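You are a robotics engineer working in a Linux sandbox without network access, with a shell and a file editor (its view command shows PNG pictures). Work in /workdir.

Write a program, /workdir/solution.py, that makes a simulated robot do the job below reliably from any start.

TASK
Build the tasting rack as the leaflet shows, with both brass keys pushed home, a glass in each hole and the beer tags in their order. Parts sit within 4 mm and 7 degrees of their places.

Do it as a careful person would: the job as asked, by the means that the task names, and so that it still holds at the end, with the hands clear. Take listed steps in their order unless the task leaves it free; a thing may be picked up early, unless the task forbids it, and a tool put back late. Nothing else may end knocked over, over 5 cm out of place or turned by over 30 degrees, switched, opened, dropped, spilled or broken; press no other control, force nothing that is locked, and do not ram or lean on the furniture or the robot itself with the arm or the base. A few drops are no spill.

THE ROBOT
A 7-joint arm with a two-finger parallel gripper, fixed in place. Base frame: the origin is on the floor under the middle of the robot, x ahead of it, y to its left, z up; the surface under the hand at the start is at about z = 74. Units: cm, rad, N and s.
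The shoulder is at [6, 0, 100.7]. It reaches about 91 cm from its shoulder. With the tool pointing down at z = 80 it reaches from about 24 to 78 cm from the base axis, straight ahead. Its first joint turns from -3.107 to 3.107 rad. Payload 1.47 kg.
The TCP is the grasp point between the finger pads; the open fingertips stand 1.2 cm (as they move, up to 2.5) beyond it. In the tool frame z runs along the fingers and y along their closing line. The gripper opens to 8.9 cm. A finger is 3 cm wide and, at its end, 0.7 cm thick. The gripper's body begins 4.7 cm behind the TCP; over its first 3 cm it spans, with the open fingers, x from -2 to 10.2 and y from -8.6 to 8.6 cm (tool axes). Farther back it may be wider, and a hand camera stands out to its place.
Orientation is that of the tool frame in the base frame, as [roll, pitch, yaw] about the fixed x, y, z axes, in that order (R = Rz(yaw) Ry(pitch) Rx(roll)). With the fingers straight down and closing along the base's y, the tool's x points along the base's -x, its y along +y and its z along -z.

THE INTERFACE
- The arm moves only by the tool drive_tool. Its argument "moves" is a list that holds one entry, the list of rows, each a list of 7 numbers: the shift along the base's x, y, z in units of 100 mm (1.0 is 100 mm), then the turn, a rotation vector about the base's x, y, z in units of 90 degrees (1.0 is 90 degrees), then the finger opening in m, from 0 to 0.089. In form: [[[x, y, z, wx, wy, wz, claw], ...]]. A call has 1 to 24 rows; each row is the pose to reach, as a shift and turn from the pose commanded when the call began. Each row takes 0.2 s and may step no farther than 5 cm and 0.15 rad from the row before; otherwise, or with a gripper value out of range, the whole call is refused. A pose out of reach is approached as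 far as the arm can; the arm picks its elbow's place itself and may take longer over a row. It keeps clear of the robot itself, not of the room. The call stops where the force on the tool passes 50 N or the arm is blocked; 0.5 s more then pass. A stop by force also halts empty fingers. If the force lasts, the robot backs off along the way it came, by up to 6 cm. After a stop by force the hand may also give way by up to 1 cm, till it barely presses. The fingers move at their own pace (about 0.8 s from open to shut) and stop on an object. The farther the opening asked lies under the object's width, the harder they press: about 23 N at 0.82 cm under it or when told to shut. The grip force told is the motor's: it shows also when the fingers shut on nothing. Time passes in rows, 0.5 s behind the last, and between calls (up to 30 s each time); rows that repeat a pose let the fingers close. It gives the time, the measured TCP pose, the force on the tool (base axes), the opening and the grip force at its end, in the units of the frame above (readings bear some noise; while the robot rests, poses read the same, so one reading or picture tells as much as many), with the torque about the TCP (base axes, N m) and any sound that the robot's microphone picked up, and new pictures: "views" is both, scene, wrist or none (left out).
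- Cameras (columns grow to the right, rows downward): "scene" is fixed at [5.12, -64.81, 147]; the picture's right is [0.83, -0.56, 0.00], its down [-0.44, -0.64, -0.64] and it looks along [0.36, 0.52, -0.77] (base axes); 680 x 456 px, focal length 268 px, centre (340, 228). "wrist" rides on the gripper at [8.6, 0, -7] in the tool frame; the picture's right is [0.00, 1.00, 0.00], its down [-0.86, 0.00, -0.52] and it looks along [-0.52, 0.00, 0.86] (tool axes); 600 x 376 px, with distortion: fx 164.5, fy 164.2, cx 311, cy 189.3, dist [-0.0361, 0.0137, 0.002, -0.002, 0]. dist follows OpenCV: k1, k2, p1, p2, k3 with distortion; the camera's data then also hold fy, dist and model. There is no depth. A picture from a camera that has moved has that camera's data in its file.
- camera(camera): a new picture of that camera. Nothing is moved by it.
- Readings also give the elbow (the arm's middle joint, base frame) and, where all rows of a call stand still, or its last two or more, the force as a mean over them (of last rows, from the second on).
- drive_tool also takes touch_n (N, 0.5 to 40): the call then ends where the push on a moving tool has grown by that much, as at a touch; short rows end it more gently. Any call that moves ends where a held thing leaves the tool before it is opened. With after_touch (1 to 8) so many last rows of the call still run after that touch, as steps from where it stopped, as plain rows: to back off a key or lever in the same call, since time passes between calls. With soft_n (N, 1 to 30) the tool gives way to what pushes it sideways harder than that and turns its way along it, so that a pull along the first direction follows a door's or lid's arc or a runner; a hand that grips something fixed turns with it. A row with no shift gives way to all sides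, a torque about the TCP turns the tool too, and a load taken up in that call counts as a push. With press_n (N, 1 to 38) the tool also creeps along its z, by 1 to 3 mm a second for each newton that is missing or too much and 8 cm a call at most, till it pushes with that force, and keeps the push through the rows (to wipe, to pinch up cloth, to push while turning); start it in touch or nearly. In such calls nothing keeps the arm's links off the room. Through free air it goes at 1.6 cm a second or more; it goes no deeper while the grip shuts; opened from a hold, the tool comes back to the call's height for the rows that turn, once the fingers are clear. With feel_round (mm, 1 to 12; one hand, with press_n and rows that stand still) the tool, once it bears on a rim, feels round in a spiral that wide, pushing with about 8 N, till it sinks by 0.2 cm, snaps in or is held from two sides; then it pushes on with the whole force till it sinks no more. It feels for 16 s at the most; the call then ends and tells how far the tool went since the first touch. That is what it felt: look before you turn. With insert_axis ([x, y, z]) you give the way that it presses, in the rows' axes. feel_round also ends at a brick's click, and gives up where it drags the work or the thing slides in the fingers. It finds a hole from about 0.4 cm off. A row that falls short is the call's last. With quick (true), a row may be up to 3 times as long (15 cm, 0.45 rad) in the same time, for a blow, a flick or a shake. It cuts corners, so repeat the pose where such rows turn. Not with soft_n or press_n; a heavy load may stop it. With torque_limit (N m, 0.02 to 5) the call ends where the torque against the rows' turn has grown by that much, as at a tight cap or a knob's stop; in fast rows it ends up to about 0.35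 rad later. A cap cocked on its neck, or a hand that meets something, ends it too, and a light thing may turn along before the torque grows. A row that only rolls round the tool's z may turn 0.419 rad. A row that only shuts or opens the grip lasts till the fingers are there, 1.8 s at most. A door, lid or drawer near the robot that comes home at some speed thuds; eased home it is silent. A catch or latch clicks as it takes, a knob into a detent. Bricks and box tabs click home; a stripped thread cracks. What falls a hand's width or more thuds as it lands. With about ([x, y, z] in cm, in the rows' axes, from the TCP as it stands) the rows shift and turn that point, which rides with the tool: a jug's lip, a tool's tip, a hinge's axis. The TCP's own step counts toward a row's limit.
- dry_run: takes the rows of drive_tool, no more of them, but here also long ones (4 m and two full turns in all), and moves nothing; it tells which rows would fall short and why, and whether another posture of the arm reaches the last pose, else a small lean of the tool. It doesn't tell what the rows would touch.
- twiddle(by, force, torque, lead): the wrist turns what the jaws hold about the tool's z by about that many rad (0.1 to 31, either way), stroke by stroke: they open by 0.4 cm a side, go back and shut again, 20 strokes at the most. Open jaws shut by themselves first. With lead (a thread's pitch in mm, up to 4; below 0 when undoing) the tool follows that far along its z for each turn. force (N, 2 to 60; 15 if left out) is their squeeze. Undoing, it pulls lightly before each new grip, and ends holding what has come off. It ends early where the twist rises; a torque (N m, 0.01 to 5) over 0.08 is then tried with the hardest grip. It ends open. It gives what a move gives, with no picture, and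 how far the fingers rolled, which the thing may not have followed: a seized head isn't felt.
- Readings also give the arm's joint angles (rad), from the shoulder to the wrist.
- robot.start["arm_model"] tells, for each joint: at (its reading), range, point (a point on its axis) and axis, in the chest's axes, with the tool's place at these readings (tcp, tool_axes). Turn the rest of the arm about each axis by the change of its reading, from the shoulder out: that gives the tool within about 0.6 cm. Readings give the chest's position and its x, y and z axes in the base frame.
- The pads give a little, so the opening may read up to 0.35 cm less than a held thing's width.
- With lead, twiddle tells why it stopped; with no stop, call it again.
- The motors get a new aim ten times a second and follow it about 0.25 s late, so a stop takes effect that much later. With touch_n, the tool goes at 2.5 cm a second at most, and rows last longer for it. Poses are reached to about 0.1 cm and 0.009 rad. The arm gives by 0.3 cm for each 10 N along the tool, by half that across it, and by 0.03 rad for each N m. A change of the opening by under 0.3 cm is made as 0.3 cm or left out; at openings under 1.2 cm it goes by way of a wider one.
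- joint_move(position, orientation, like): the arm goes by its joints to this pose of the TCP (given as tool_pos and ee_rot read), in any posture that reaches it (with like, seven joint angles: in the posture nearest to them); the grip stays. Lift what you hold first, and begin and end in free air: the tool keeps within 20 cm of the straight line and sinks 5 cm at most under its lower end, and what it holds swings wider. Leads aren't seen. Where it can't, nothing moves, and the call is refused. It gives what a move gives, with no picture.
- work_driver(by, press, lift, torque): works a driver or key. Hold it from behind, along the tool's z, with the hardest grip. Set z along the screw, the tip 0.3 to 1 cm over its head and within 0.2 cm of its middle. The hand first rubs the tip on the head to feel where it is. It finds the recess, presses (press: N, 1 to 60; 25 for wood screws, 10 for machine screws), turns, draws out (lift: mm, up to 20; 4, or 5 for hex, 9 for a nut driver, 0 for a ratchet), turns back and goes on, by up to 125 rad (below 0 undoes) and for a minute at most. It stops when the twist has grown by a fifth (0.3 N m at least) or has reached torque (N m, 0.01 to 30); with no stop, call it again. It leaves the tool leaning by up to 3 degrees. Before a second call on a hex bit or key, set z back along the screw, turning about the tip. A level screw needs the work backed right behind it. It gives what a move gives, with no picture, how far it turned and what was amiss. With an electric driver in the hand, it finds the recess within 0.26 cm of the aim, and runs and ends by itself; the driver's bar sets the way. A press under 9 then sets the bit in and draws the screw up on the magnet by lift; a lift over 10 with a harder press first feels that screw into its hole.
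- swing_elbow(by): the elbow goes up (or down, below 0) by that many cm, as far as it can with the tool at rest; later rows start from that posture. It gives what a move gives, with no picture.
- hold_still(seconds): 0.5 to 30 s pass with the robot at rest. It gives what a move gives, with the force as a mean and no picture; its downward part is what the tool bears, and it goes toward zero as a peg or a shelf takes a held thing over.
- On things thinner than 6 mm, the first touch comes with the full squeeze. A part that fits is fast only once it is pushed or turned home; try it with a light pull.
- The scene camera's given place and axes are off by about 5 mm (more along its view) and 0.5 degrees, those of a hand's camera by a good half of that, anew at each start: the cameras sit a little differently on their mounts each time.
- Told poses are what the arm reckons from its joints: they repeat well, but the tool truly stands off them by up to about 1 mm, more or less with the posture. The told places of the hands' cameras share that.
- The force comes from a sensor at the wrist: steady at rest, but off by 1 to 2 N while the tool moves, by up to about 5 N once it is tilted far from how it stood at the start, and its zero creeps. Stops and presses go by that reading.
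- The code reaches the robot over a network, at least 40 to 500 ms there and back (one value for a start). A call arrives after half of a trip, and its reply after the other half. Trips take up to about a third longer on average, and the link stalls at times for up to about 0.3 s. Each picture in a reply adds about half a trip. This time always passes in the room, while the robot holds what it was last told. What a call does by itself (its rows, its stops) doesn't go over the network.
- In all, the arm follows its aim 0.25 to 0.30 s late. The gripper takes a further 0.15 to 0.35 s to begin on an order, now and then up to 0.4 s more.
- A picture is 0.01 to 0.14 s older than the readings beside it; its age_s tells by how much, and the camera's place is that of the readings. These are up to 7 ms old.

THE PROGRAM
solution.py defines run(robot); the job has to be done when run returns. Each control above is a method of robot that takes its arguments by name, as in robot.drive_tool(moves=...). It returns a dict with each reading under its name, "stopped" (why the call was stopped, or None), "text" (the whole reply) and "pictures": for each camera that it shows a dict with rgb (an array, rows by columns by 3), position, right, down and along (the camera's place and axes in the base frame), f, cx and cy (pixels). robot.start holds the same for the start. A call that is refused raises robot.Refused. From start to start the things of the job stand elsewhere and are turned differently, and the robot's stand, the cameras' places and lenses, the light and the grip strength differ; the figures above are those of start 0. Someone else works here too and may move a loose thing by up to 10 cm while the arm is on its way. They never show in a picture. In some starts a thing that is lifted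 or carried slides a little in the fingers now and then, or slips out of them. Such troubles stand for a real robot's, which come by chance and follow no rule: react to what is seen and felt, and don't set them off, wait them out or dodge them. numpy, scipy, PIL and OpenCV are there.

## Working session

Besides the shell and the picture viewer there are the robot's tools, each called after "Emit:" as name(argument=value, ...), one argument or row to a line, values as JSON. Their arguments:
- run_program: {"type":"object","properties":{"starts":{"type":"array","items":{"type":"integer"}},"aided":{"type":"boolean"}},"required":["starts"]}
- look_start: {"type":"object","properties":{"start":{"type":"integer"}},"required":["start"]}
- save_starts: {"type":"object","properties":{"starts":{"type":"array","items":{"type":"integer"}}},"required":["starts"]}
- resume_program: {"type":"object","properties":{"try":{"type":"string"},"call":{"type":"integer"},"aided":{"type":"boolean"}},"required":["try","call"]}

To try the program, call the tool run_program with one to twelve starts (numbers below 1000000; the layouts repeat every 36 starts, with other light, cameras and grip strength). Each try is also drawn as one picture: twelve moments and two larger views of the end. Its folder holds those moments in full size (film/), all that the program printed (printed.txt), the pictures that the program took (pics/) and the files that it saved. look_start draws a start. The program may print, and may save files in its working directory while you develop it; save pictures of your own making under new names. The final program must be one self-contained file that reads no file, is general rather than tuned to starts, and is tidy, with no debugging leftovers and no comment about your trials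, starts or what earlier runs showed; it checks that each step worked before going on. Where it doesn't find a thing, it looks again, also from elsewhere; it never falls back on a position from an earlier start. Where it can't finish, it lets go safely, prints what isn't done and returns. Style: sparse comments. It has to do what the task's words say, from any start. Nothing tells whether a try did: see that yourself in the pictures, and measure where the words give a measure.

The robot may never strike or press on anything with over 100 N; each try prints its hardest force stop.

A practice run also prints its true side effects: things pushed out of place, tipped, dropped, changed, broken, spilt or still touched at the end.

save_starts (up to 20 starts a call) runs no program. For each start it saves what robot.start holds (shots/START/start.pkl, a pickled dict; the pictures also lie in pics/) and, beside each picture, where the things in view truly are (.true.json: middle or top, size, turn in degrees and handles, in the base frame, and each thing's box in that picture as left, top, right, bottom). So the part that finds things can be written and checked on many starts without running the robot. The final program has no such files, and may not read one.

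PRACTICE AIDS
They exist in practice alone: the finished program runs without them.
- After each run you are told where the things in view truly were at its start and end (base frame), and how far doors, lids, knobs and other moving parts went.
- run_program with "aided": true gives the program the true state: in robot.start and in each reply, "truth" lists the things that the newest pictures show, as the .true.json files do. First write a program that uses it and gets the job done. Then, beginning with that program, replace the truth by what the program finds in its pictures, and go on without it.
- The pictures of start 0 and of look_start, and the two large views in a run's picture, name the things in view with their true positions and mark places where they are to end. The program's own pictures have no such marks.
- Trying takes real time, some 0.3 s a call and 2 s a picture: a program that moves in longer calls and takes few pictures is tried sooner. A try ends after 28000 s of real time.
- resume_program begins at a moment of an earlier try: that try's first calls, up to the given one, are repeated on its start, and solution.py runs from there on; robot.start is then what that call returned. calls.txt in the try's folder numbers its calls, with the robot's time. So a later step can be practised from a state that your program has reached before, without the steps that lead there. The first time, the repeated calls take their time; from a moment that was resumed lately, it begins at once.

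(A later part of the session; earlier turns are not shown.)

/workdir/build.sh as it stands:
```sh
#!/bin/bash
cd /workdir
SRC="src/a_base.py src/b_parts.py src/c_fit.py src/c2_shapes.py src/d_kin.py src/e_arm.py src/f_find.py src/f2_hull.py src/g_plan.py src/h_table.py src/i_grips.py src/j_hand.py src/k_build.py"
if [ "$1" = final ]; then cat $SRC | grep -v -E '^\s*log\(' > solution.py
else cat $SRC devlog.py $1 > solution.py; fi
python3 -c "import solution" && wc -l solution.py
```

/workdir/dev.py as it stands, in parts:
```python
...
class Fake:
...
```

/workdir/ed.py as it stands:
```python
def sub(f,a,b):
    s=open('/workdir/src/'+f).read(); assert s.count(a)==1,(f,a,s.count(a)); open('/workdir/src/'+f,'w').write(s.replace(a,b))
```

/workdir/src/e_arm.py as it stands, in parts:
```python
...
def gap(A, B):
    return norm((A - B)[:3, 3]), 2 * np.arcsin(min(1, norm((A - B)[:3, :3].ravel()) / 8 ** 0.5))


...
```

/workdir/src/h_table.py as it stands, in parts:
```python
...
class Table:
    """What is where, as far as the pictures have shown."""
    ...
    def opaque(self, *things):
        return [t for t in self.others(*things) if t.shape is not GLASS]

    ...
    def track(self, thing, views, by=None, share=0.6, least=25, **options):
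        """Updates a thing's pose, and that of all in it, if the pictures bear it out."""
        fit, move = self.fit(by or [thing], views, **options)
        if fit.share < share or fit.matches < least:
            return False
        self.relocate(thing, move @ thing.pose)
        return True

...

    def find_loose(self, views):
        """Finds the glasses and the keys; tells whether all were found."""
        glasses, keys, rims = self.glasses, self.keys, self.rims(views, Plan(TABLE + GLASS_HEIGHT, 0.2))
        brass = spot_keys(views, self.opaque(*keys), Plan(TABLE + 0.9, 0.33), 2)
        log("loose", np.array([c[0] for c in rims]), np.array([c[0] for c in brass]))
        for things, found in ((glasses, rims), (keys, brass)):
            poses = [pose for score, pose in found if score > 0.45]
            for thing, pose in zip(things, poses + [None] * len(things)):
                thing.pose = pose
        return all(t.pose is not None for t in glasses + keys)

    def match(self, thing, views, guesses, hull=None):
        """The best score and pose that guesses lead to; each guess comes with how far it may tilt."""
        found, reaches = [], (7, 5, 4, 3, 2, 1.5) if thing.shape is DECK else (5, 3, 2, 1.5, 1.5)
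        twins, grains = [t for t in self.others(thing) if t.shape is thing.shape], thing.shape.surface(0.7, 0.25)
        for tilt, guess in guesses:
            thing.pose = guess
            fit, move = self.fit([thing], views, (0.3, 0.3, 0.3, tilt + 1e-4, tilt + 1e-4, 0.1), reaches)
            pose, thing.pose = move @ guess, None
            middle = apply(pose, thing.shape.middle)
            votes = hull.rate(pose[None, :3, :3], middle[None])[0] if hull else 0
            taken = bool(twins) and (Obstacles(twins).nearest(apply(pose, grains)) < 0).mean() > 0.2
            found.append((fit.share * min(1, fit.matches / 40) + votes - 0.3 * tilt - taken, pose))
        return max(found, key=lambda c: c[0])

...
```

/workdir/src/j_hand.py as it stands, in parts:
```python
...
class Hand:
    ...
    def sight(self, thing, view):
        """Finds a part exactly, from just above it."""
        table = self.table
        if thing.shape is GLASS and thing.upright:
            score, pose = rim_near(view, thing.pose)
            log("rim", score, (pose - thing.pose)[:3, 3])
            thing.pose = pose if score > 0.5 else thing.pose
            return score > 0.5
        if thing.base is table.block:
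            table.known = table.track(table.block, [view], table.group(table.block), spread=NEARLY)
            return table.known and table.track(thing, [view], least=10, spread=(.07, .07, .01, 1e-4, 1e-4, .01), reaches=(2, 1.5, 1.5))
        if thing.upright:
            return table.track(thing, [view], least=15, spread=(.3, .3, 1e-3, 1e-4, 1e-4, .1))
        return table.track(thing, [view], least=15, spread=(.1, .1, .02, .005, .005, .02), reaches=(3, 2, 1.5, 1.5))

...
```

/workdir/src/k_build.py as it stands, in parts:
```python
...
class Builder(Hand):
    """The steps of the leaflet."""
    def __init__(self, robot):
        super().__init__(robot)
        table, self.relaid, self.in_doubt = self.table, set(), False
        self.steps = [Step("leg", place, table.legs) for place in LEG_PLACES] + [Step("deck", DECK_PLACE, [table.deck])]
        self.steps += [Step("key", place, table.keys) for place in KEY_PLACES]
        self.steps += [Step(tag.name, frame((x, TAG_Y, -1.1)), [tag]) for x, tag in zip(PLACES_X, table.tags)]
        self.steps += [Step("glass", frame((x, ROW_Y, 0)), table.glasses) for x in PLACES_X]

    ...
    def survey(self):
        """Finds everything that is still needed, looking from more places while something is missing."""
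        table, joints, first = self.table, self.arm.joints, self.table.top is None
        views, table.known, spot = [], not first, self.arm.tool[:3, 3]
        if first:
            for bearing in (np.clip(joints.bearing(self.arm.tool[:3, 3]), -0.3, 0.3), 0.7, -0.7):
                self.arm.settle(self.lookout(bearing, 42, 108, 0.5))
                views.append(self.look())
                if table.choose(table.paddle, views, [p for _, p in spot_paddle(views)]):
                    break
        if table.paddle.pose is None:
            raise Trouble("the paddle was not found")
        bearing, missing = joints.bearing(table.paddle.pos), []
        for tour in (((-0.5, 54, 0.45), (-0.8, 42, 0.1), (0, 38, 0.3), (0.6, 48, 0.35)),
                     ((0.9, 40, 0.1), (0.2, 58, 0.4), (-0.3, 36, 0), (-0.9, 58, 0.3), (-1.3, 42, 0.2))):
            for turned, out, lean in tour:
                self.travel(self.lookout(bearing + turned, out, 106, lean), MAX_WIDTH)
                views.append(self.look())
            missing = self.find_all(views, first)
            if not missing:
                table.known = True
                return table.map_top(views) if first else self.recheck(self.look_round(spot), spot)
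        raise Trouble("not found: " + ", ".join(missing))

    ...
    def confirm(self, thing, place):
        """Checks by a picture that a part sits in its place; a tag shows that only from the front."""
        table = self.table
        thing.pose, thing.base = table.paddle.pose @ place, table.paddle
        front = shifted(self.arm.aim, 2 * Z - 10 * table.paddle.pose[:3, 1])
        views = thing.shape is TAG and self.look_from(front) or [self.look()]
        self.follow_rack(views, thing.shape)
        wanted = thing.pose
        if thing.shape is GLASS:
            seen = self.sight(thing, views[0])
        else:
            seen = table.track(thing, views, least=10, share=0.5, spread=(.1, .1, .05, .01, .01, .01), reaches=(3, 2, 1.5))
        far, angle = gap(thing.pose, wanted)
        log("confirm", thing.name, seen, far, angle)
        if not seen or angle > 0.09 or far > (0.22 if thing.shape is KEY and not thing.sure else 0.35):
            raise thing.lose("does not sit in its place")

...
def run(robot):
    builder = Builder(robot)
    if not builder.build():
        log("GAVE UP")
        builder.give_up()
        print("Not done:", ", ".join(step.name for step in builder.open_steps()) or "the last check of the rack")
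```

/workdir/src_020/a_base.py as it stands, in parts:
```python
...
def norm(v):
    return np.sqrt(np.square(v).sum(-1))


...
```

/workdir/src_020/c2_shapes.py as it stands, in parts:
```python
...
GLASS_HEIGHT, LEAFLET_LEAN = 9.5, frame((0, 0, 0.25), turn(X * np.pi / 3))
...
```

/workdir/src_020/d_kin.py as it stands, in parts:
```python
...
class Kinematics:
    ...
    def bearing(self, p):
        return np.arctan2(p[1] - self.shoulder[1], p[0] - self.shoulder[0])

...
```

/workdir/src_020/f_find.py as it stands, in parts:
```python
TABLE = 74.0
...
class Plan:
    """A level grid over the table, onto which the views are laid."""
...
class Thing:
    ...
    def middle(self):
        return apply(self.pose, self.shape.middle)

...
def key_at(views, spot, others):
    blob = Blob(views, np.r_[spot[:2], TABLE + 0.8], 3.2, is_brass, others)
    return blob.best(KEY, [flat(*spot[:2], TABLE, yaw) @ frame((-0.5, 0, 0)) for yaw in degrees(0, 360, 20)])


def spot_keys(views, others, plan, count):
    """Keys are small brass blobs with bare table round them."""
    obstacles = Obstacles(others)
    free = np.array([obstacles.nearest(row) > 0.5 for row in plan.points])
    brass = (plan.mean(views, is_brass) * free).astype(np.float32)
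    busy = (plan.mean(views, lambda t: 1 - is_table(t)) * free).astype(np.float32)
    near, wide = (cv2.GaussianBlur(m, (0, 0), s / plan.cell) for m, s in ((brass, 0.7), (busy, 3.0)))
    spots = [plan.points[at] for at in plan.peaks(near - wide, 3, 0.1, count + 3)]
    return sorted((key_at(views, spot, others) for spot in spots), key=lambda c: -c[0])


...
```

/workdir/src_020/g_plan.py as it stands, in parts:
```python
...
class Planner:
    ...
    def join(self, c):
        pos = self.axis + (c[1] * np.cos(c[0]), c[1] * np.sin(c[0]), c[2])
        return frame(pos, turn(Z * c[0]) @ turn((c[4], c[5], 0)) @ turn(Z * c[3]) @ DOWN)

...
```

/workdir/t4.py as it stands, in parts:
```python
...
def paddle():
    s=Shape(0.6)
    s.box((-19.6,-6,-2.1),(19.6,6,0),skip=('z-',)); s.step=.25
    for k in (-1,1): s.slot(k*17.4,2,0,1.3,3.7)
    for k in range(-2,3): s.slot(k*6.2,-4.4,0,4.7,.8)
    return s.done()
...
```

```bash
cd /workdir; python3 - <<'E'
exec(open('/workdir/ed.py').read())
s=open('src/h_table.py').read()
a=s.index('    def find_loose'); b=s.index('    def match(self')
s=s[:a]+'''    def find_loose(self, views):
        """Finds the glasses by their rims, and the keys by colour and edges; tells whether all were found."""
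        for thing in self.glasses + self.keys:
            thing.pose = None
        rims = self.rims(views, Plan(TABLE + GLASS_HEIGHT, 0.2))
        brass = spot_keys(views, self.opaque(), Plan(TABLE + 0.9, 0.33), 2)
        brass = [(0.5 * (score + self.match(self.keys[0], views, [(0, pose)])[0]), pose) for score, pose in brass]
        log("loose", np.array([c[0] for c in rims]), np.array([c[0] for c in brass]))
        for things, found in ((self.glasses, rims), (self.keys, brass)):
            poses = [pose for score, pose in sorted(found, key=lambda c: -c[0]) if score > 0.45 and norm(pose[:2, 3]) < 100]
            poses = [p for k, p in enumerate(poses) if all(gap(p, better)[0] > 2.2 for better in poses[:k])]
            for thing, pose in zip(things, poses):
                thing.pose = pose
        return all(t.pose is not None for t in self.glasses + self.keys)

'''+s[b:]
open('src/h_table.py','w').write(s)
sub('f_find.py','return sorted((key_at(views, spot, others) for spot in spots), key=lambda c: -c[0])','return [key_at(views, spot, others) for spot in spots]')
sub('k_build.py','table, self.relaid, self.in_doubt = self.table, set(), False','table, self.relaid, self.in_doubt, self.slant = self.table, set(), False, itertools.cycle((0, 0.2, -0.2))')
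sub('k_build.py','bearing, missing = joints.bearing(table.paddle.pos), []','bearing, missing = joints.bearing(table.paddle.pos) + next(self.slant), []')
sub('j_hand.py','''return table.known and table.track(thing, [view], least=10, spread=(.07, .07, .01, 1e-4, 1e-4, .01), reaches=(2, 1.5, 1.5))''',
'''return table.known and table.track(thing, [view], share=0.45, least=10, spread=(.07, .07, .01, 1e-4, 1e-4, .01),
                                               reaches=(2, 1.5, 1.5))''')
sub('k_build.py','least=10, share=0.5, spread=(.1, .1, .05, .01, .01, .01)','least=10, share=0.42, spread=(.1, .1, .05, .01, .01, .01)')
E
cat > q35.py <<'E'
exec(open('/workdir/dev.py').read())
from multiprocessing import Pool
S={}
def log(*a):
    if a[0]=='loose': S['l']=a[2]
def work(run):
    r=Fake(run,40); b=Builder(r)
    old=Table.find_loose
    def fl(self,views):
        old(self,views); raise Stop
    Table.find_loose=fl
    try: b.survey()
    except Stop: pass
    Table.find_loose=old
    T=[t for _,_,_,o,_ in r.L[:18] for t in o.get('truth',[]) if t['name'] in('brass key','flight glass')]
    e=[9 if k.pose is None else min(norm(np.array(t['centre'][:2])-k.middle[:2]) for t in T) for k in b.table.keys+b.table.glasses]
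    return '%s %s err %.1f'%(run[4:],np.sort(S['l'])[::-1][:3].round(2),max(e))
with Pool(2) as p:
    print('; '.join(p.imap(work,[d[5:] for r in sys.argv[1:] for d in sorted(glob.glob(f'runs/{r}*'))])))
E
OMP_NUM_THREADS=1 timeout 560 python3 q35.py 024 023 020 2>&1 | tail -12
```

```text
start84 [0.87 0.87 0.04] err 0.3; start85 [0.9  0.84 0.08] err 0.2; start86 [0.87 0.72 0.01] err 0.1; start87 [0.82 0.79 0.02] err 0.2; start88 [0.89 0.88 0.37] err 0.3; start89 [0.9  0.82 0.05] err 0.4; start90 [0.82 0.7 ] err 0.3; start91 [0.84 0.82] err 0.2; start92 [0.78 0.66 0.03] err 0.3; start93 [0.9  0.86 0.02] err 0.1; start94 [0.89 0.87 0.  ] err 0.3; start95 [0.85 0.49 0.26] err 0.1; start37 [0.85 0.68] err 0.1; start39 [0.86 0.8  0.36] err 0.1; start47 [0.86 0.86 0.06] err 0.2; start64 [0.84 0.75] err 0.1; start67 [0.87 0.85] err 0.2; start69 [0.84 0.79 0.02] err 0.2; start71 [0.86 0.85 0.16] err 0.1; start74 [0.88 0.88 0.56] err 0.3; start36 [0.88 0.87 0.09] err 0.1; start45 [0.88 0.84 0.01] err 0.2; start52 [0.9  0.87 0.18] err 0.1; start63 [0.83 0.78] err 0.3; start64 [0.84 0.72] err 0.1; start65 [0.9  0.89 0.19] err 0.2; start66 [0.89 0.86 0.39] err 0.2; start67 [0.87 0.84] err 0.2; start68 [0.87 0.87] err 0.2; start69 [0.83 0.78 0.03] err 0.2; start70 [0.9  0.85 0.03] err 0.2; start71 [0.86 0.84 0.07] err 0.1
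```

```bash
cd /workdir; python3 - <<'E'
exec(open('/workdir/ed.py').read())
sub('h_table.py','for things, found in ((self.glasses, rims), (self.keys, brass)):','for things, found, least in ((self.glasses, rims, 0.45), (self.keys, brass, 0.38)):')
sub('h_table.py','if score > 0.45 and norm(pose[:2, 3]) < 100]','if score > least and norm(pose[:2, 3]) < 100]')
E
./build.sh; grep -h "fit block\|fit paddle\|fit leaflet\|calibrate" runs/02[034]*/notes.txt runs/017*/notes.txt | awk '$1<=18{k=$2 $3; if($2=="calibrate"){k="cal";v=$NF}else v=$(NF-1); if(!(k in m)||v<m[k])m[k]=v} END{for(k in m)print k,m[k]}'; for f in runs/02[034]*/notes.txt runs/017*/notes.txt; do grep -m1 " tags " $f | cut -d' ' -f1; done | sort -n | uniq -c; for f in runs/02[034]*/notes.txt runs/017*/notes.txt; do grep "fit leaflet" $f | tail -1 | awk '{print $(NF-1)}'; done | sort -n | head -5 | tr '\n' ' '; echo; for f in runs/02[034]*/notes.txt runs/017*/notes.txt; do grep -B1 -m1 " tags " $f | head -1 | awk '{print $(NF-1)}'; done | sort -n | head -5 | tr '\n' ' '; echo; cat runs/02[034]*/notes.txt runs/017*/notes.txt | grep "fit paddle" | awk '$1>20{print $(NF-1)"/"$NF}' | sort -n | head -8 | tr '\n' ' '; echo;  cat runs/02[034]*/notes.txt runs/017*/notes.txt | grep "fit block" | awk '$1>18{print $(NF-1)"/"$NF}' | sort -n | head -8 | tr '\n' ' '; grep -B4 -A3 TROUBLE runs/017_start29/notes.txt | cut -c1-150
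```

```text
2019 solution.py
fitblock 0.156
fitleaflet 0.876
fitpaddle 0.257
cal 0.97
     27 17
      9 18
      4 19
      4 20
0.876 0.898 0.925 0.957 0.959 
0.056 0.233 0.237 0.242 0.243 
0.0/0 0.53/159 0.543/50 0.609/56 0.61/733 0.615/83 0.616/223 0.618/55 
0.056/5 0.228/18 0.242/16 0.26/52 0.265/26 0.292/21 0.303/23 0.322/64 88 lift 5.99 [-0.2 -0.3 -1. ] None
90 travel 28 [-0.29  34.172 88.932 -1.319  0.436  0.112] [-0.353 -0.168 -0.175  2.466  0.419  1.094  0.845] None
91 inhand deck [-0.019  0.009 -0.028  0.001  0.003  0.001] 0.94 221
91 fit paddle [0. 0. 0. 0. 0. 0.] 0.0 0
91 TROUBLE the rack is not where it was None
92 travel 22 [ 0.882 60.893 79.636 -0.881  0.349  0.288] [0.565 0.995 0.356 1.082 0.024 1.417 0.808] None
93 inhand deck [-0.005 -0.003 -0.007 -0.001 -0.    -0.   ] 0.898 211
95 lower [-0.049  0.065 -0.032] [ 0.1 -0.3  0.6] stopped in row 17: the force o
```

Emit:
run_program(
  starts=[96,97,98,99,100,101,102,103,104,105,106,107],
  aided=true,
)

```text
start 96: the program ran to its end; ended at 819 s after 391 calls; force stops 0; side effects: none; picture: runs/025_start96/film.png
truly, at the start (base frame, cm): flight paddle middle [51.7, 4.3, 75.1], turned -89.0 degrees; rack leg middle [39.6, 42.7, 78.9], turned -56.0 degrees; brass key middle [23.0, -9.5, 74.9], turned 70.0 degrees; rack leg middle [47.9, 48.3, 78.9], turned -56.0 degrees; brass key middle [22.1, -25.6, 74.9], turned -63.0 degrees; glass deck middle [35.7, 4.7, 74.6], turned -100.0 degrees; flight glass middle [29.1, -35.6, 78.8], turned -72.0 degrees; pilsner tag middle [51.1, 42.1, 76.6], turned -56.0 degrees; flight glass middle [40.5, -31.0, 78.8], turned -21.0 degrees; wheat tag middle [40.7, 35.0, 76.6], turned -56.0 degrees; flight glass middle [32.7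, -20.7, 78.8], turned -123.0 degrees; pale ale tag middle [54.6, 44.4, 76.6], turned -56.0 degrees; flight glass middle [60.1, -43.1, 78.8], turned -28.0 degrees; amber tag middle [44.2, 37.4, 76.6], turned -56.0 degrees; flight glass middle [58.1, -30.4, 78.8], turned -159.0 degrees; stout tag middle [47.6, 39.7, 76.6], turned -56.0 degrees
truly, at the end (base frame, cm): flight paddle middle [51.7, 4.3, 75.0], turned -89.0 degrees; rack leg middle [54.0, -9.8, 79.4], turned -89.0 degrees; brass key middle [54.0, -10.0, 82.0], turned -89.0 degrees; rack leg middle [53.4, 25.0, 79.4], turned -89.0 degrees; brass key middle [53.4, 25.5, 82.0], turned 91.0 degrees; glass deck middle [53.8, 7.6, 80.5], turned 91.0 degrees; flight glass middle [53.8, 1.4, 80.9], turned 64.0 degrees; pilsner tag middle [47.1, 20.0, 77.0], turned -89.0 degrees; flight glass middle [53.8, 7.7, 80.9], turned 100.0 degrees; wheat tag middle [47.1, 13.8, 77.0], turned -89.0 degrees; flight glass middle [53.9, -4.7, 80.9], turned -152.0 degrees; pale ale tag middle [47.3, 7.6, 77.0], turned -89.0 degrees; flight glass middle [53.6, 20.1, 80.9], turned 78.0 degrees; amber tag middle [47.4, 1.4, 77.0], turned -89.0 degrees; flight glass middle [53.6, 13.8, 80.9], turned -58.0 degrees; stout tag middle [47.5, -4.8, 77.0], turned -89.0 degrees
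Trouble: the key slipped out of the fingers
Trouble: the key does not sit in its place

start 97: the program ran to its end; ended at 526 s after 275 calls; force stops 0; side effects: none; picture: runs/025_start97/film.png
truly, at the start (base frame, cm): flight paddle middle [51.3, 35.3, 75.1], turned 138.0 degrees; rack leg middle [19.6, 65.1, 78.9], turned -66.0 degrees; brass key middle [33.8, 11.9, 74.9], turned 32.0 degrees; rack leg middle [28.7, 69.2, 78.9], turned -66.0 degrees; brass key middle [55.2, 15.9, 74.9], turned -49.0 degrees; glass deck middle [34.2, 28.4, 74.6], turned -47.0 degrees; flight glass middle [68.7, -0.2, 78.8], turned 83.0 degrees; pilsner tag middle [30.8, 62.4, 76.6], turned -66.0 degrees; flight glass middle [73.0, 12.1, 78.8], turned 125.0 degrees; wheat tag middle [19.3, 57.4, 76.6], turned -66.0 degrees; flight glass middle [57.0, 5.4, 78.8], turned -85.0 degrees; pale ale tag middle [34.6, 64.1, 76.6], turned -66.0 degrees; flight glass middle [65.6, -10.0, 78.8], turned -130.0 degrees; amber tag middle [23.1, 59.0, 76.6], turned -66.0 degrees; flight glass middle [79.3, 18.4, 78.8], turned -40.0 degrees; stout tag middle [26.9, 60.7, 76.6], turned -66.0 degrees
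truly, at the end (base frame, cm): flight paddle middle [51.3, 35.3, 75.0], turned 138.0 degrees; rack leg middle [39.5, 43.2, 79.4], turned 138.0 degrees; brass key middle [65.6, 19.7, 82.0], turned -42.0 degrees; rack leg middle [65.4, 19.9, 79.4], turned 138.0 degrees; brass key middle [39.3, 43.4, 82.0], turned 138.0 degrees; glass deck middle [52.5, 31.6, 80.5], turned -42.0 degrees; flight glass middle [52.5, 31.6, 80.9], turned 56.0 degrees; pilsner tag middle [65.9, 28.1, 77.0], turned 138.0 degrees; flight glass middle [57.1, 27.4, 80.9], turned 82.0 degrees; wheat tag middle [61.3, 32.2, 77.0], turned 138.0 degrees; flight glass middle [43.3, 39.8, 80.9], turned -112.0 degrees; pale ale tag middle [56.8, 36.3, 77.0], turned 138.0 degrees; flight glass middle [47.9, 35.7, 80.9], turned -142.0 degrees; amber tag middle [52.2, 40.5, 77.0], turned 138.0 degrees; flight glass middle [61.7, 23.3, 80.9], turned -67.0 degrees; stout tag middle [47.5, 44.6, 77.0], turned 138.0 degrees

start 98: the program ran to its end; ended at 464 s after 252 calls; force stops 0; side effects: none; picture: runs/025_start98/film.png
truly, at the start (base frame, cm): flight paddle middle [52.5, 0.6, 75.1], turned -90.0 degrees; rack leg middle [32.3, 37.0, 78.9], turned -83.0 degrees; brass key middle [40.7, -40.8, 74.9], turned 131.0 degrees; rack leg middle [42.2, 38.3, 78.9], turned -83.0 degrees; brass key middle [40.1, -47.9, 74.9], turned 75.0 degrees; glass deck middle [36.2, 2.7, 74.6], turned 105.0 degrees; flight glass middle [32.4, -22.6, 78.8], turned 1.0 degrees; pilsner tag middle [42.3, 31.2, 76.6], turned -83.0 degrees; flight glass middle [52.7, -51.2, 78.8], turned -179.0 degrees; wheat tag middle [29.8, 29.7, 76.6], turned -83.0 degrees; flight glass middle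 [51.5, -35.1, 78.8], turned 140.0 degrees; pale ale tag middle [46.4, 31.8, 76.6], turned -83.0 degrees; flight glass middle [30.9, -30.4, 78.8], turned 100.0 degrees; amber tag middle [33.9, 30.2, 76.6], turned -83.0 degrees; flight glass middle [67.6, -21.7, 78.8], turned -25.0 degrees; stout tag middle [38.1, 30.7, 76.6], turned -83.0 degrees
truly, at the end (base frame, cm): flight paddle middle [52.5, 0.6, 75.0], turned -90.0 degrees; rack leg middle [54.5, -13.5, 79.4], turned -90.0 degrees; brass key middle [54.5, -13.8, 82.0], turned -90.0 degrees; rack leg middle [54.6, 21.3, 79.4], turned -90.0 degrees; brass key middle [54.6, 21.5, 82.0], turned 90.0 degrees; glass deck middle [54.5, 3.9, 80.5], turned -90.0 degrees; flight glass middle [54.5, -8.4, 80.9], turned -29.0 degrees; pilsner tag middle [48.1, 16.3, 77.0], turned -90.0 degrees; flight glass middle [54.6, 16.3, 80.9], turned -75.0 degrees; wheat tag middle [48.1, 10.1, 77.0], turned -90.0 degrees; flight glass middle [54.6, 3.9, 80.9], turned -100.0 degrees; pale ale tag middle [48.1, 3.9, 77.0], turned -90.0 degrees; flight glass middle [54.5, -2.3, 80.9], turned 85.0 degrees; amber tag middle [48.1, -2.3, 77.0], turned -90.0 degrees; flight glass middle [54.5, 10.1, 80.9], turned 65.0 degrees; stout tag middle [48.1, -8.5, 77.0], turned -90.0 degrees

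start 99: the program ran to its end; ended at 982 s after 431 calls; force stops 0; side effects: none; picture: runs/025_start99/film.png
truly, at the start (base frame, cm): flight paddle middle [45.0, 37.2, 75.1], turned -46.0 degrees; rack leg middle [10.2, 61.5, 78.9], turned -44.0 degrees; brass key middle [74.2, 29.9, 74.9], turned -124.0 degrees; rack leg middle [17.2, 68.7, 78.9], turned -44.0 degrees; brass key middle [53.9, 3.3, 74.9], turned -144.0 degrees; glass deck middle [32.1, 28.1, 74.6], turned 138.0 degrees; flight glass middle [32.3, 14.7, 78.8], turned -163.0 degrees; pilsner tag middle [21.6, 63.2, 76.6], turned -44.0 degrees; flight glass middle [84.7, 4.0, 78.8], turned 142.0 degrees; wheat tag middle [12.8, 54.2, 76.6], turned -44.0 degrees; flight glass middle [62.0, -9.0, 78.8], turned 149.0 degrees; pale ale tag middle [24.5, 66.2, 76.6], turned -44.0 degrees; flight glass middle [68.1, 20.2, 78.8], turned 74.0 degrees; amber tag middle [15.8, 57.2, 76.6], turned -44.0 degrees; flight glass middle [66.0, 0.2, 78.8], turned -75.0 degrees; stout tag middle [18.7, 60.2, 76.6], turned -44.0 degrees
truly, at the end (base frame, cm): flight paddle middle [45.0, 37.2, 75.0], turned -46.0 degrees; rack leg middle [56.2, 28.4, 79.4], turned -46.0 degrees; brass key middle [56.4, 28.3, 82.0], turned -46.0 degrees; rack leg middle [32.1, 53.4, 79.4], turned -46.0 degrees; brass key middle [31.8, 53.6, 82.0], turned 134.0 degrees; glass deck middle [44.2, 41.0, 80.5], turned 134.0 degrees; flight glass middle [52.9, 32.0, 80.9], turned 136.0 degrees; pilsner tag middle [30.9, 45.4, 77.0], turned -46.0 degrees; flight glass middle [35.5, 49.9, 80.9], turned -114.0 degrees; wheat tag middle [35.3, 41.0, 77.0], turned -46.0 degrees; flight glass middle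 [48.4, 36.6, 80.9], turned 133.0 degrees; pale ale tag middle [39.6, 36.5, 77.0], turned -46.0 degrees; flight glass middle [39.8, 45.4, 80.9], turned 174.0 degrees; amber tag middle [43.9, 32.0, 77.0], turned -46.0 degrees; flight glass middle [44.0, 40.9, 80.9], turned 44.0 degrees; stout tag middle [48.1, 27.6, 77.0], turned -46.0 degrees
Trouble: the deck slipped out of the fingers
Trouble: the key slipped out of the fingers
Trouble: the key slipped out of the fingers

start 100: the program ran to its end; ended at 563 s after 264 calls; force stops 0; side effects: none; picture: runs/025_start100/film.png
truly, at the start (base frame, cm): flight paddle middle [43.6, 41.4, 75.1], turned -45.0 degrees; rack leg middle [9.0, 67.0, 78.9], turned -63.0 degrees; brass key middle [28.9, 39.1, 74.9], turned 127.0 degrees; rack leg middle [18.0, 71.5, 78.9], turned -63.0 degrees; brass key middle [52.6, -1.6, 74.9], turned -127.0 degrees; glass deck middle [21.6, 31.6, 74.6], turned 135.0 degrees; flight glass middle [49.4, 17.1, 78.8], turned 119.0 degrees; pilsner tag middle [20.4, 64.8, 76.6], turned -63.0 degrees; flight glass middle [70.1, -5.1, 78.8], turned 66.0 degrees; wheat tag middle [9.1, 59.2, 76.6], turned -63.0 degrees; flight glass middle [35.5, 31.0, 78.8], turned 151.0 degrees; pale ale tag middle [24.1, 66.7, 76.6], turned -63.0 degrees; flight glass middle [73.1, 13.9, 78.8], turned -18.0 degrees; amber tag middle [12.9, 61.1, 76.6], turned -63.0 degrees; flight glass middle [59.8, 15.8, 78.8], turned -61.0 degrees; stout tag middle [16.6, 63.0, 76.6], turned -63.0 degrees
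truly, at the end (base frame, cm): flight paddle middle [43.6, 41.4, 75.0], turned -45.0 degrees; rack leg middle [55.0, 32.9, 79.4], turned -45.0 degrees; brass key middle [55.2, 32.7, 82.0], turned -45.0 degrees; rack leg middle [30.4, 57.4, 79.4], turned -45.0 degrees; brass key middle [30.3, 57.6, 82.1], turned 135.0 degrees; glass deck middle [42.7, 45.2, 80.5], turned -45.0 degrees; flight glass middle [47.2, 40.7, 80.9], turned 75.0 degrees; pilsner tag middle [29.4, 49.4, 77.0], turned -45.0 degrees; flight glass middle [38.3, 49.6, 80.9], turned -174.0 degrees; wheat tag middle [33.8, 45.0, 77.0], turned -45.0 degrees; flight glass middle [51.5, 36.4, 80.9], turned 76.0 degrees; pale ale tag middle [38.1, 40.7, 77.0], turned -45.0 degrees; flight glass middle [33.9, 53.9, 80.9], turned 73.0 degrees; amber tag middle [42.5, 36.2, 77.0], turned -45.0 degrees; flight glass middle [42.6, 45.2, 80.9], turned 44.0 degrees; stout tag middle [46.9, 31.9, 77.0], turned -45.0 degrees

start 101: the program ran to its end; ended at 543 s after 278 calls; force stops 0; side effects: none; picture: runs/025_start101/film.png
truly, at the start (base frame, cm): flight paddle middle [43.1, -12.7, 75.1], turned -92.0 degrees; rack leg middle [41.6, 31.1, 78.9], turned -96.0 degrees; brass key middle [29.4, -32.8, 74.9], turned 96.0 degrees; rack leg middle [51.5, 30.0, 78.9], turned -96.0 degrees; brass key middle [59.7, -53.5, 74.9], turned -30.0 degrees; glass deck middle [26.5, 5.2, 74.6], turned -92.0 degrees; flight glass middle [27.9, -25.8, 78.8], turned -81.0 degrees; pilsner tag middle [50.0, 23.1, 76.6], turned -96.0 degrees; flight glass middle [45.1, -63.4, 78.8], turned 1.0 degrees; wheat tag middle [37.4, 24.5, 76.6], turned -96.0 degrees; flight glass middle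 [47.7, -47.3, 78.8], turned 163.0 degrees; pale ale tag middle [54.1, 22.7, 76.6], turned -96.0 degrees; flight glass middle [63.0, -42.8, 78.8], turned 80.0 degrees; amber tag middle [41.6, 24.1, 76.6], turned -96.0 degrees; flight glass middle [39.8, -54.0, 78.8], turned 78.0 degrees; stout tag middle [45.8, 23.6, 76.6], turned -96.0 degrees
truly, at the end (base frame, cm): flight paddle middle [43.1, -12.7, 75.0], turned -92.0 degrees; rack leg middle [44.6, -26.8, 79.4], turned -92.0 degrees; brass key middle [44.5, -27.1, 82.0], turned -92.0 degrees; rack leg middle [45.9, 7.9, 79.4], turned -92.0 degrees; brass key middle [45.9, 8.2, 82.0], turned 87.0 degrees; glass deck middle [45.2, -9.4, 80.5], turned 88.0 degrees; flight glass middle [44.8, -21.8, 80.9], turned -113.0 degrees; pilsner tag middle [39.3, 3.2, 77.0], turned -92.0 degrees; flight glass middle [45.7, 3.0, 80.9], turned 119.0 degrees; wheat tag middle [39.1, -3.0, 77.0], turned -92.0 degrees; flight glass middle [45.1, -15.6, 80.9], turned 131.0 degrees; pale ale tag middle [38.9, -9.2, 77.0], turned -92.0 degrees; flight glass middle [45.5, -3.2, 80.9], turned 32.0 degrees; amber tag middle [38.7, -15.4, 77.0], turned -92.0 degrees; flight glass middle [45.3, -9.3, 80.9], turned 60.0 degrees; stout tag middle [38.4, -21.6, 77.0], turned -92.0 degrees
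Trouble: the deck slipped out of the fingers

start 102: the program ran to its end; ended at 521 s after 269 calls; force stops 0; side effects: none; picture: runs/025_start102/film.png
truly, at the start (base frame, cm): flight paddle middle [56.8, 0.2, 75.1], turned -92.0 degrees; rack leg middle [44.0, 42.9, 78.9], turned -104.0 degrees; brass key middle [51.2, -43.8, 74.9], turned 65.0 degrees; rack leg middle [53.6, 40.4, 78.9], turned -104.0 degrees; brass key middle [30.1, -9.8, 74.9], turned -101.0 degrees; glass deck middle [40.3, -1.6, 74.6], turned -85.0 degrees; flight glass middle [38.8, -26.0, 78.8], turned -178.0 degrees; pilsner tag middle [51.1, 33.8, 76.6], turned -104.0 degrees; flight glass middle [73.5, -35.3, 78.8], turned 168.0 degrees; wheat tag middle [38.9, 37.0, 76.6], turned -104.0 degrees; flight glass middle [43.3, -38.2, 78.8], turned 165.0 degrees; pale ale tag middle [55.2, 32.8, 76.6], turned -104.0 degrees; flight glass middle [32.1, -43.1, 78.8], turned 12.0 degrees; amber tag middle [43.0, 35.9, 76.6], turned -104.0 degrees; flight glass middle [70.2, -25.4, 78.8], turned 167.0 degrees; stout tag middle [47.1, 34.9, 76.6], turned -104.0 degrees
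truly, at the end (base frame, cm): flight paddle middle [56.8, 0.2, 75.0], turned -92.0 degrees; rack leg middle [58.4, -14.0, 79.4], turned -92.0 degrees; brass key middle [58.4, -14.2, 82.0], turned -92.0 degrees; rack leg middle [59.5, 20.8, 79.4], turned -92.0 degrees; brass key middle [59.5, 21.1, 82.0], turned 88.0 degrees; glass deck middle [59.0, 3.5, 80.5], turned 88.0 degrees; flight glass middle [58.6, -8.9, 80.9], turned 150.0 degrees; pilsner tag middle [52.9, 16.0, 77.0], turned -91.0 degrees; flight glass middle [59.3, 15.9, 80.9], turned -104.0 degrees; wheat tag middle [52.8, 9.8, 77.0], turned -91.0 degrees; flight glass middle [59.0, 3.5, 80.9], turned -76.0 degrees; pale ale tag middle [52.5, 3.6, 77.0], turned -92.0 degrees; flight glass middle [58.9, -2.8, 80.9], turned -5.0 degrees; amber tag middle [52.4, -2.6, 77.0], turned -92.0 degrees; flight glass middle [59.3, 9.7, 80.9], turned -104.0 degrees; stout tag middle [52.2, -8.8, 77.0], turned -91.0 degrees

start 103: the program ran to its end; ended at 687 s after 321 calls; force stops 0; side effects: none; picture: runs/025_start103/film.png
truly, at the start (base frame, cm): flight paddle middle [55.1, -4.7, 75.1], turned -95.0 degrees; rack leg middle [50.2, 33.9, 78.9], turned -99.0 degrees; brass key middle [52.0, -31.7, 74.9], turned 139.0 degrees; rack leg middle [60.1, 32.3, 78.9], turned -99.0 degrees; brass key middle [39.6, -39.8, 74.9], turned 179.0 degrees; glass deck middle [41.7, -4.1, 74.6], turned -89.0 degrees; flight glass middle [34.6, -31.6, 78.8], turned 12.0 degrees; pilsner tag middle [58.3, 25.6, 76.6], turned -99.0 degrees; flight glass middle [36.9, -46.4, 78.8], turned 66.0 degrees; wheat tag middle [45.8, 27.5, 76.6], turned -99.0 degrees; flight glass middle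 [31.5, -11.7, 78.8], turned -112.0 degrees; pale ale tag middle [62.4, 24.9, 76.6], turned -99.0 degrees; flight glass middle [59.6, -44.5, 78.8], turned 168.0 degrees; amber tag middle [50.0, 26.8, 76.6], turned -99.0 degrees; flight glass middle [61.7, -34.2, 78.8], turned -148.0 degrees; stout tag middle [54.1, 26.2, 76.6], turned -99.0 degrees
truly, at the end (base frame, cm): flight paddle middle [55.1, -4.7, 75.0], turned -96.0 degrees; rack leg middle [55.7, -18.9, 79.4], turned -96.0 degrees; brass key middle [55.6, -19.2, 82.0], turned -96.0 degrees; rack leg middle [59.0, 15.7, 79.4], turned -95.0 degrees; brass key middle [59.0, 16.0, 82.0], turned 85.0 degrees; glass deck middle [57.4, -1.5, 80.5], turned 85.0 degrees; flight glass middle [56.8, -7.7, 80.9], turned -24.0 degrees; pilsner tag middle [52.2, 11.4, 77.0], turned -96.0 degrees; flight glass middle [57.4, -1.6, 80.9], turned -164.0 degrees; wheat tag middle [51.6, 5.2, 77.0], turned -95.0 degrees; flight glass middle [56.2, -14.0, 80.9], turned -162.0 degrees; pale ale tag middle [51.1, -0.9, 77.0], turned -96.0 degrees; flight glass middle [58.6, 10.8, 80.9], turned -92.0 degrees; amber tag middle [50.4, -7.1, 77.0], turned -96.0 degrees; flight glass middle [57.9, 4.6, 80.9], turned -39.0 degrees; stout tag middle [49.8, -13.3, 77.0], turned -96.0 degrees
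Trouble: the glass has been moved

start 104: the program ran to its end; ended at 563 s after 287 calls; force stops 0; side effects: none; picture: runs/025_start104/film.png
truly, at the start (base frame, cm): flight paddle middle [53.7, 6.0, 75.1], turned -103.0 degrees; rack leg middle [37.4, 48.4, 78.9], turned -67.0 degrees; brass key middle [44.8, -22.1, 74.9], turned -129.0 degrees; rack leg middle [46.6, 52.4, 78.9], turned -67.0 degrees; brass key middle [29.5, -1.9, 74.9], turned 102.0 degrees; glass deck middle [36.2, 14.3, 74.6], turned -88.0 degrees; flight glass middle [35.8, -31.2, 78.8], turned 0.0 degrees; pilsner tag middle [48.6, 45.7, 76.6], turned -67.0 degrees; flight glass middle [40.6, -40.5, 78.8], turned 77.0 degrees; wheat tag middle [37.1, 40.7, 76.6], turned -67.0 degrees; flight glass middle [75.4, -22.0, 78.8], turned -75.0 degrees; pale ale tag middle [52.5, 47.4, 76.6], turned -67.0 degrees; flight glass middle [58.3, -34.5, 78.8], turned 72.0 degrees; amber tag middle [40.9, 42.3, 76.6], turned -67.0 degrees; flight glass middle [37.6, -12.8, 78.8], turned 28.0 degrees; stout tag middle [44.8, 44.0, 76.6], turned -67.0 degrees
truly, at the end (base frame, cm): flight paddle middle [53.7, 6.0, 75.0], turned -103.0 degrees; rack leg middle [52.5, -8.1, 79.4], turned -103.0 degrees; brass key middle [60.3, 26.0, 82.0], turned 77.0 degrees; rack leg middle [60.3, 25.8, 79.4], turned -103.0 degrees; brass key middle [52.5, -8.4, 82.0], turned -103.0 degrees; glass deck middle [56.4, 8.9, 80.5], turned 77.0 degrees; flight glass middle [55.0, 2.7, 80.9], turned 107.0 degrees; pilsner tag middle [52.9, 22.3, 77.0], turned -103.0 degrees; flight glass middle [56.3, 8.8, 80.9], turned -176.0 degrees; wheat tag middle [51.5, 16.2, 77.0], turned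 -103.0 degrees; flight glass middle [59.1, 20.8, 80.9], turned -13.0 degrees; pale ale tag middle [50.1, 10.2, 77.0], turned -103.0 degrees; flight glass middle [57.8, 14.9, 80.9], turned 165.0 degrees; amber tag middle [48.8, 4.1, 77.0], turned -103.0 degrees; flight glass middle [53.5, -3.3, 80.9], turned 106.0 degrees; stout tag middle [47.4, -1.9, 77.0], turned -103.0 degrees

start 105: the program ran to its end; ended at 587 s after 265 calls; force stops 0; side effects: none; picture: runs/025_start105/film.png
truly, at the start (base frame, cm): flight paddle middle [55.9, -16.1, 75.1], turned -93.0 degrees; rack leg middle [38.6, 22.0, 78.9], turned -91.0 degrees; brass key middle [30.5, -16.1, 74.9], turned 178.0 degrees; rack leg middle [48.6, 21.9, 78.9], turned -91.0 degrees; brass key middle [66.0, -46.3, 74.9], turned -124.0 degrees; glass deck middle [40.3, -22.9, 74.6], turned -97.0 degrees; flight glass middle [39.9, -68.4, 78.8], turned -176.0 degrees; pilsner tag middle [47.7, 14.9, 76.6], turned -91.0 degrees; flight glass middle [32.2, -54.7, 78.8], turned 100.0 degrees; wheat tag middle [35.1, 15.1, 76.6], turned -91.0 degrees; flight glass middle [52.2, -47.6, 78.8], turned 2.0 degrees; pale ale tag middle [51.9, 14.8, 76.6], turned -91.0 degrees; flight glass middle [43.0, -56.7, 78.8], turned -141.0 degrees; amber tag middle [39.3, 15.0, 76.6], turned -91.0 degrees; flight glass middle [72.6, -38.3, 78.8], turned 15.0 degrees; stout tag middle [43.5, 15.0, 76.6], turned -91.0 degrees
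truly, at the end (base frame, cm): flight paddle middle [55.9, -16.1, 75.0], turned -93.0 degrees; rack leg middle [57.2, -30.3, 79.4], turned -93.0 degrees; brass key middle [59.1, 4.7, 82.0], turned 87.0 degrees; rack leg middle [59.0, 4.5, 79.4], turned -93.0 degrees; brass key middle [57.2, -30.6, 82.0], turned -93.0 degrees; glass deck middle [58.2, -12.9, 80.5], turned 87.0 degrees; flight glass middle [58.5, -6.7, 80.9], turned 166.0 degrees; pilsner tag middle [52.4, -0.2, 77.0], turned -93.0 degrees; flight glass middle [57.5, -25.3, 80.9], turned 83.0 degrees; wheat tag middle [52.0, -6.4, 77.0], turned -93.0 degrees; flight glass middle [57.8, -19.1, 80.9], turned -31.0 degrees; pale ale tag middle [51.7, -12.5, 77.0], turned -93.0 degrees; flight glass middle [58.2, -13.0, 80.9], turned -158.0 degrees; amber tag middle [51.3, -18.8, 77.0], turned -93.0 degrees; flight glass middle [58.8, -0.5, 80.9], turned 102.0 degrees; stout tag middle [51.1, -24.9, 77.0], turned -93.0 degrees

start 106: the program ran to its end; ended at 484 s after 251 calls; force stops 0; side effects: none; picture: runs/025_start106/film.png
truly, at the start (base frame, cm): flight paddle middle [47.3, 32.9, 75.1], turned -51.0 degrees; rack leg middle [21.9, 62.7, 78.9], turned -49.0 degrees; brass key middle [68.2, -15.0, 74.9], turned 50.0 degrees; rack leg middle [29.4, 69.2, 78.9], turned -49.0 degrees; brass key middle [31.6, 19.6, 74.9], turned 115.0 degrees; glass deck middle [36.8, 24.4, 74.6], turned -44.0 degrees; flight glass middle [61.6, -2.2, 78.8], turned -127.0 degrees; pilsner tag middle [33.4, 63.4, 76.6], turned -49.0 degrees; flight glass middle [80.8, 0.7, 78.8], turned 71.0 degrees; wheat tag middle [23.9, 55.2, 76.6], turned -49.0 degrees; flight glass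 middle [73.8, 18.5, 78.8], turned -167.0 degrees; pale ale tag middle [36.6, 66.2, 76.6], turned -49.0 degrees; flight glass middle [70.8, 4.6, 78.8], turned -2.0 degrees; amber tag middle [27.1, 57.9, 76.6], turned -49.0 degrees; flight glass middle [51.6, -0.7, 78.8], turned -31.0 degrees; stout tag middle [30.2, 60.7, 76.6], turned -49.0 degrees
truly, at the end (base frame, cm): flight paddle middle [47.3, 32.9, 75.0], turned -51.0 degrees; rack leg middle [57.8, 23.4, 79.4], turned -51.0 degrees; brass key middle [35.5, 50.4, 82.0], turned 129.0 degrees; rack leg middle [35.7, 50.2, 79.4], turned -51.0 degrees; brass key middle [58.0, 23.2, 82.0], turned -51.0 degrees; glass deck middle [46.7, 36.9, 80.5], turned 129.0 degrees; flight glass middle [50.6, 32.1, 80.9], turned -163.0 degrees; pilsner tag middle [33.9, 42.3, 77.0], turned -51.0 degrees; flight glass middle [38.8, 46.4, 80.9], turned 171.0 degrees; wheat tag middle [37.8, 37.5, 77.0], turned -51.0 degrees; flight glass middle [42.7, 41.7, 80.9], turned -68.0 degrees; pale ale tag middle [41.8, 32.7, 77.0], turned -50.0 degrees; flight glass middle [46.7, 36.8, 80.9], turned 113.0 degrees; amber tag middle [45.7, 27.9, 77.0], turned -51.0 degrees; flight glass middle [54.6, 27.3, 80.9], turned -66.0 degrees; stout tag middle [49.7, 23.1, 77.0], turned -50.0 degrees

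start 107: the program ran to its end; ended at 679 s after 282 calls; force stops 0; side effects: none; picture: runs/025_start107/film.png
truly, at the start (base frame, cm): flight paddle middle [52.1, 31.8, 75.1], turned 140.0 degrees; rack leg middle [9.6, 49.4, 78.9], turned -19.0 degrees; brass key middle [51.7, -3.0, 74.9], turned 162.0 degrees; rack leg middle [12.8, 58.9, 78.9], turned -19.0 degrees; brass key middle [72.2, -4.6, 74.9], turned -161.0 degrees; glass deck middle [35.3, 21.0, 74.6], turned -39.0 degrees; flight glass middle [65.6, -11.9, 78.8], turned 53.0 degrees; pilsner tag middle [19.2, 55.8, 76.6], turned -19.0 degrees; wheat tag middle [15.1, 43.9, 76.6], turned -19.0 degrees; flight glass middle [58.3, 7.2, 78.8], turned -116.0 degrees; pale ale tag middle [20.5, 59.8, 76.6], turned -19.0 degrees; flight glass middle [77.9, 3.2, 78.8], turned -130.0 degrees; amber tag middle [16.5, 47.9, 76.6], turned -19.0 degrees; flight glass middle [87.3, 19.6, 78.8], turned 50.0 degrees; stout tag middle [17.8, 51.9, 76.6], turned -19.0 degrees; leaflet middle [70.5, 46.3, 87.3], turned -41.0 degrees
truly, at the end (base frame, cm): flight paddle middle [52.1, 31.8, 75.0], turned 140.0 degrees; rack leg middle [40.0, 39.3, 79.4], turned 140.0 degrees; brass key middle [67.0, 16.9, 82.0], turned -40.0 degrees; rack leg middle [66.7, 17.0, 79.4], turned 140.0 degrees; brass key middle [39.8, 39.4, 82.0], turned 140.0 degrees; glass deck middle [53.4, 28.2, 80.5], turned -40.0 degrees; flight glass middle [48.5, 32.0, 80.9], turned 43.0 degrees; pilsner tag middle [67.0, 25.2, 77.0], turned 140.0 degrees; flight glass middle [58.2, 24.2, 80.9], turned 170.0 degrees; wheat tag middle [62.2, 29.1, 77.0], turned 140.0 degrees; flight glass middle [43.8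, 36.1, 80.9], turned -157.0 degrees; pale ale tag middle [57.5, 33.1, 77.0], turned 140.0 degrees; flight glass middle [53.4, 28.2, 80.9], turned -157.0 degrees; amber tag middle [52.7, 37.1, 77.0], turned 140.0 degrees; flight glass middle [62.8, 20.3, 80.9], turned 30.0 degrees; stout tag middle [47.9, 41.0, 77.0], turned 140.0 degrees
```

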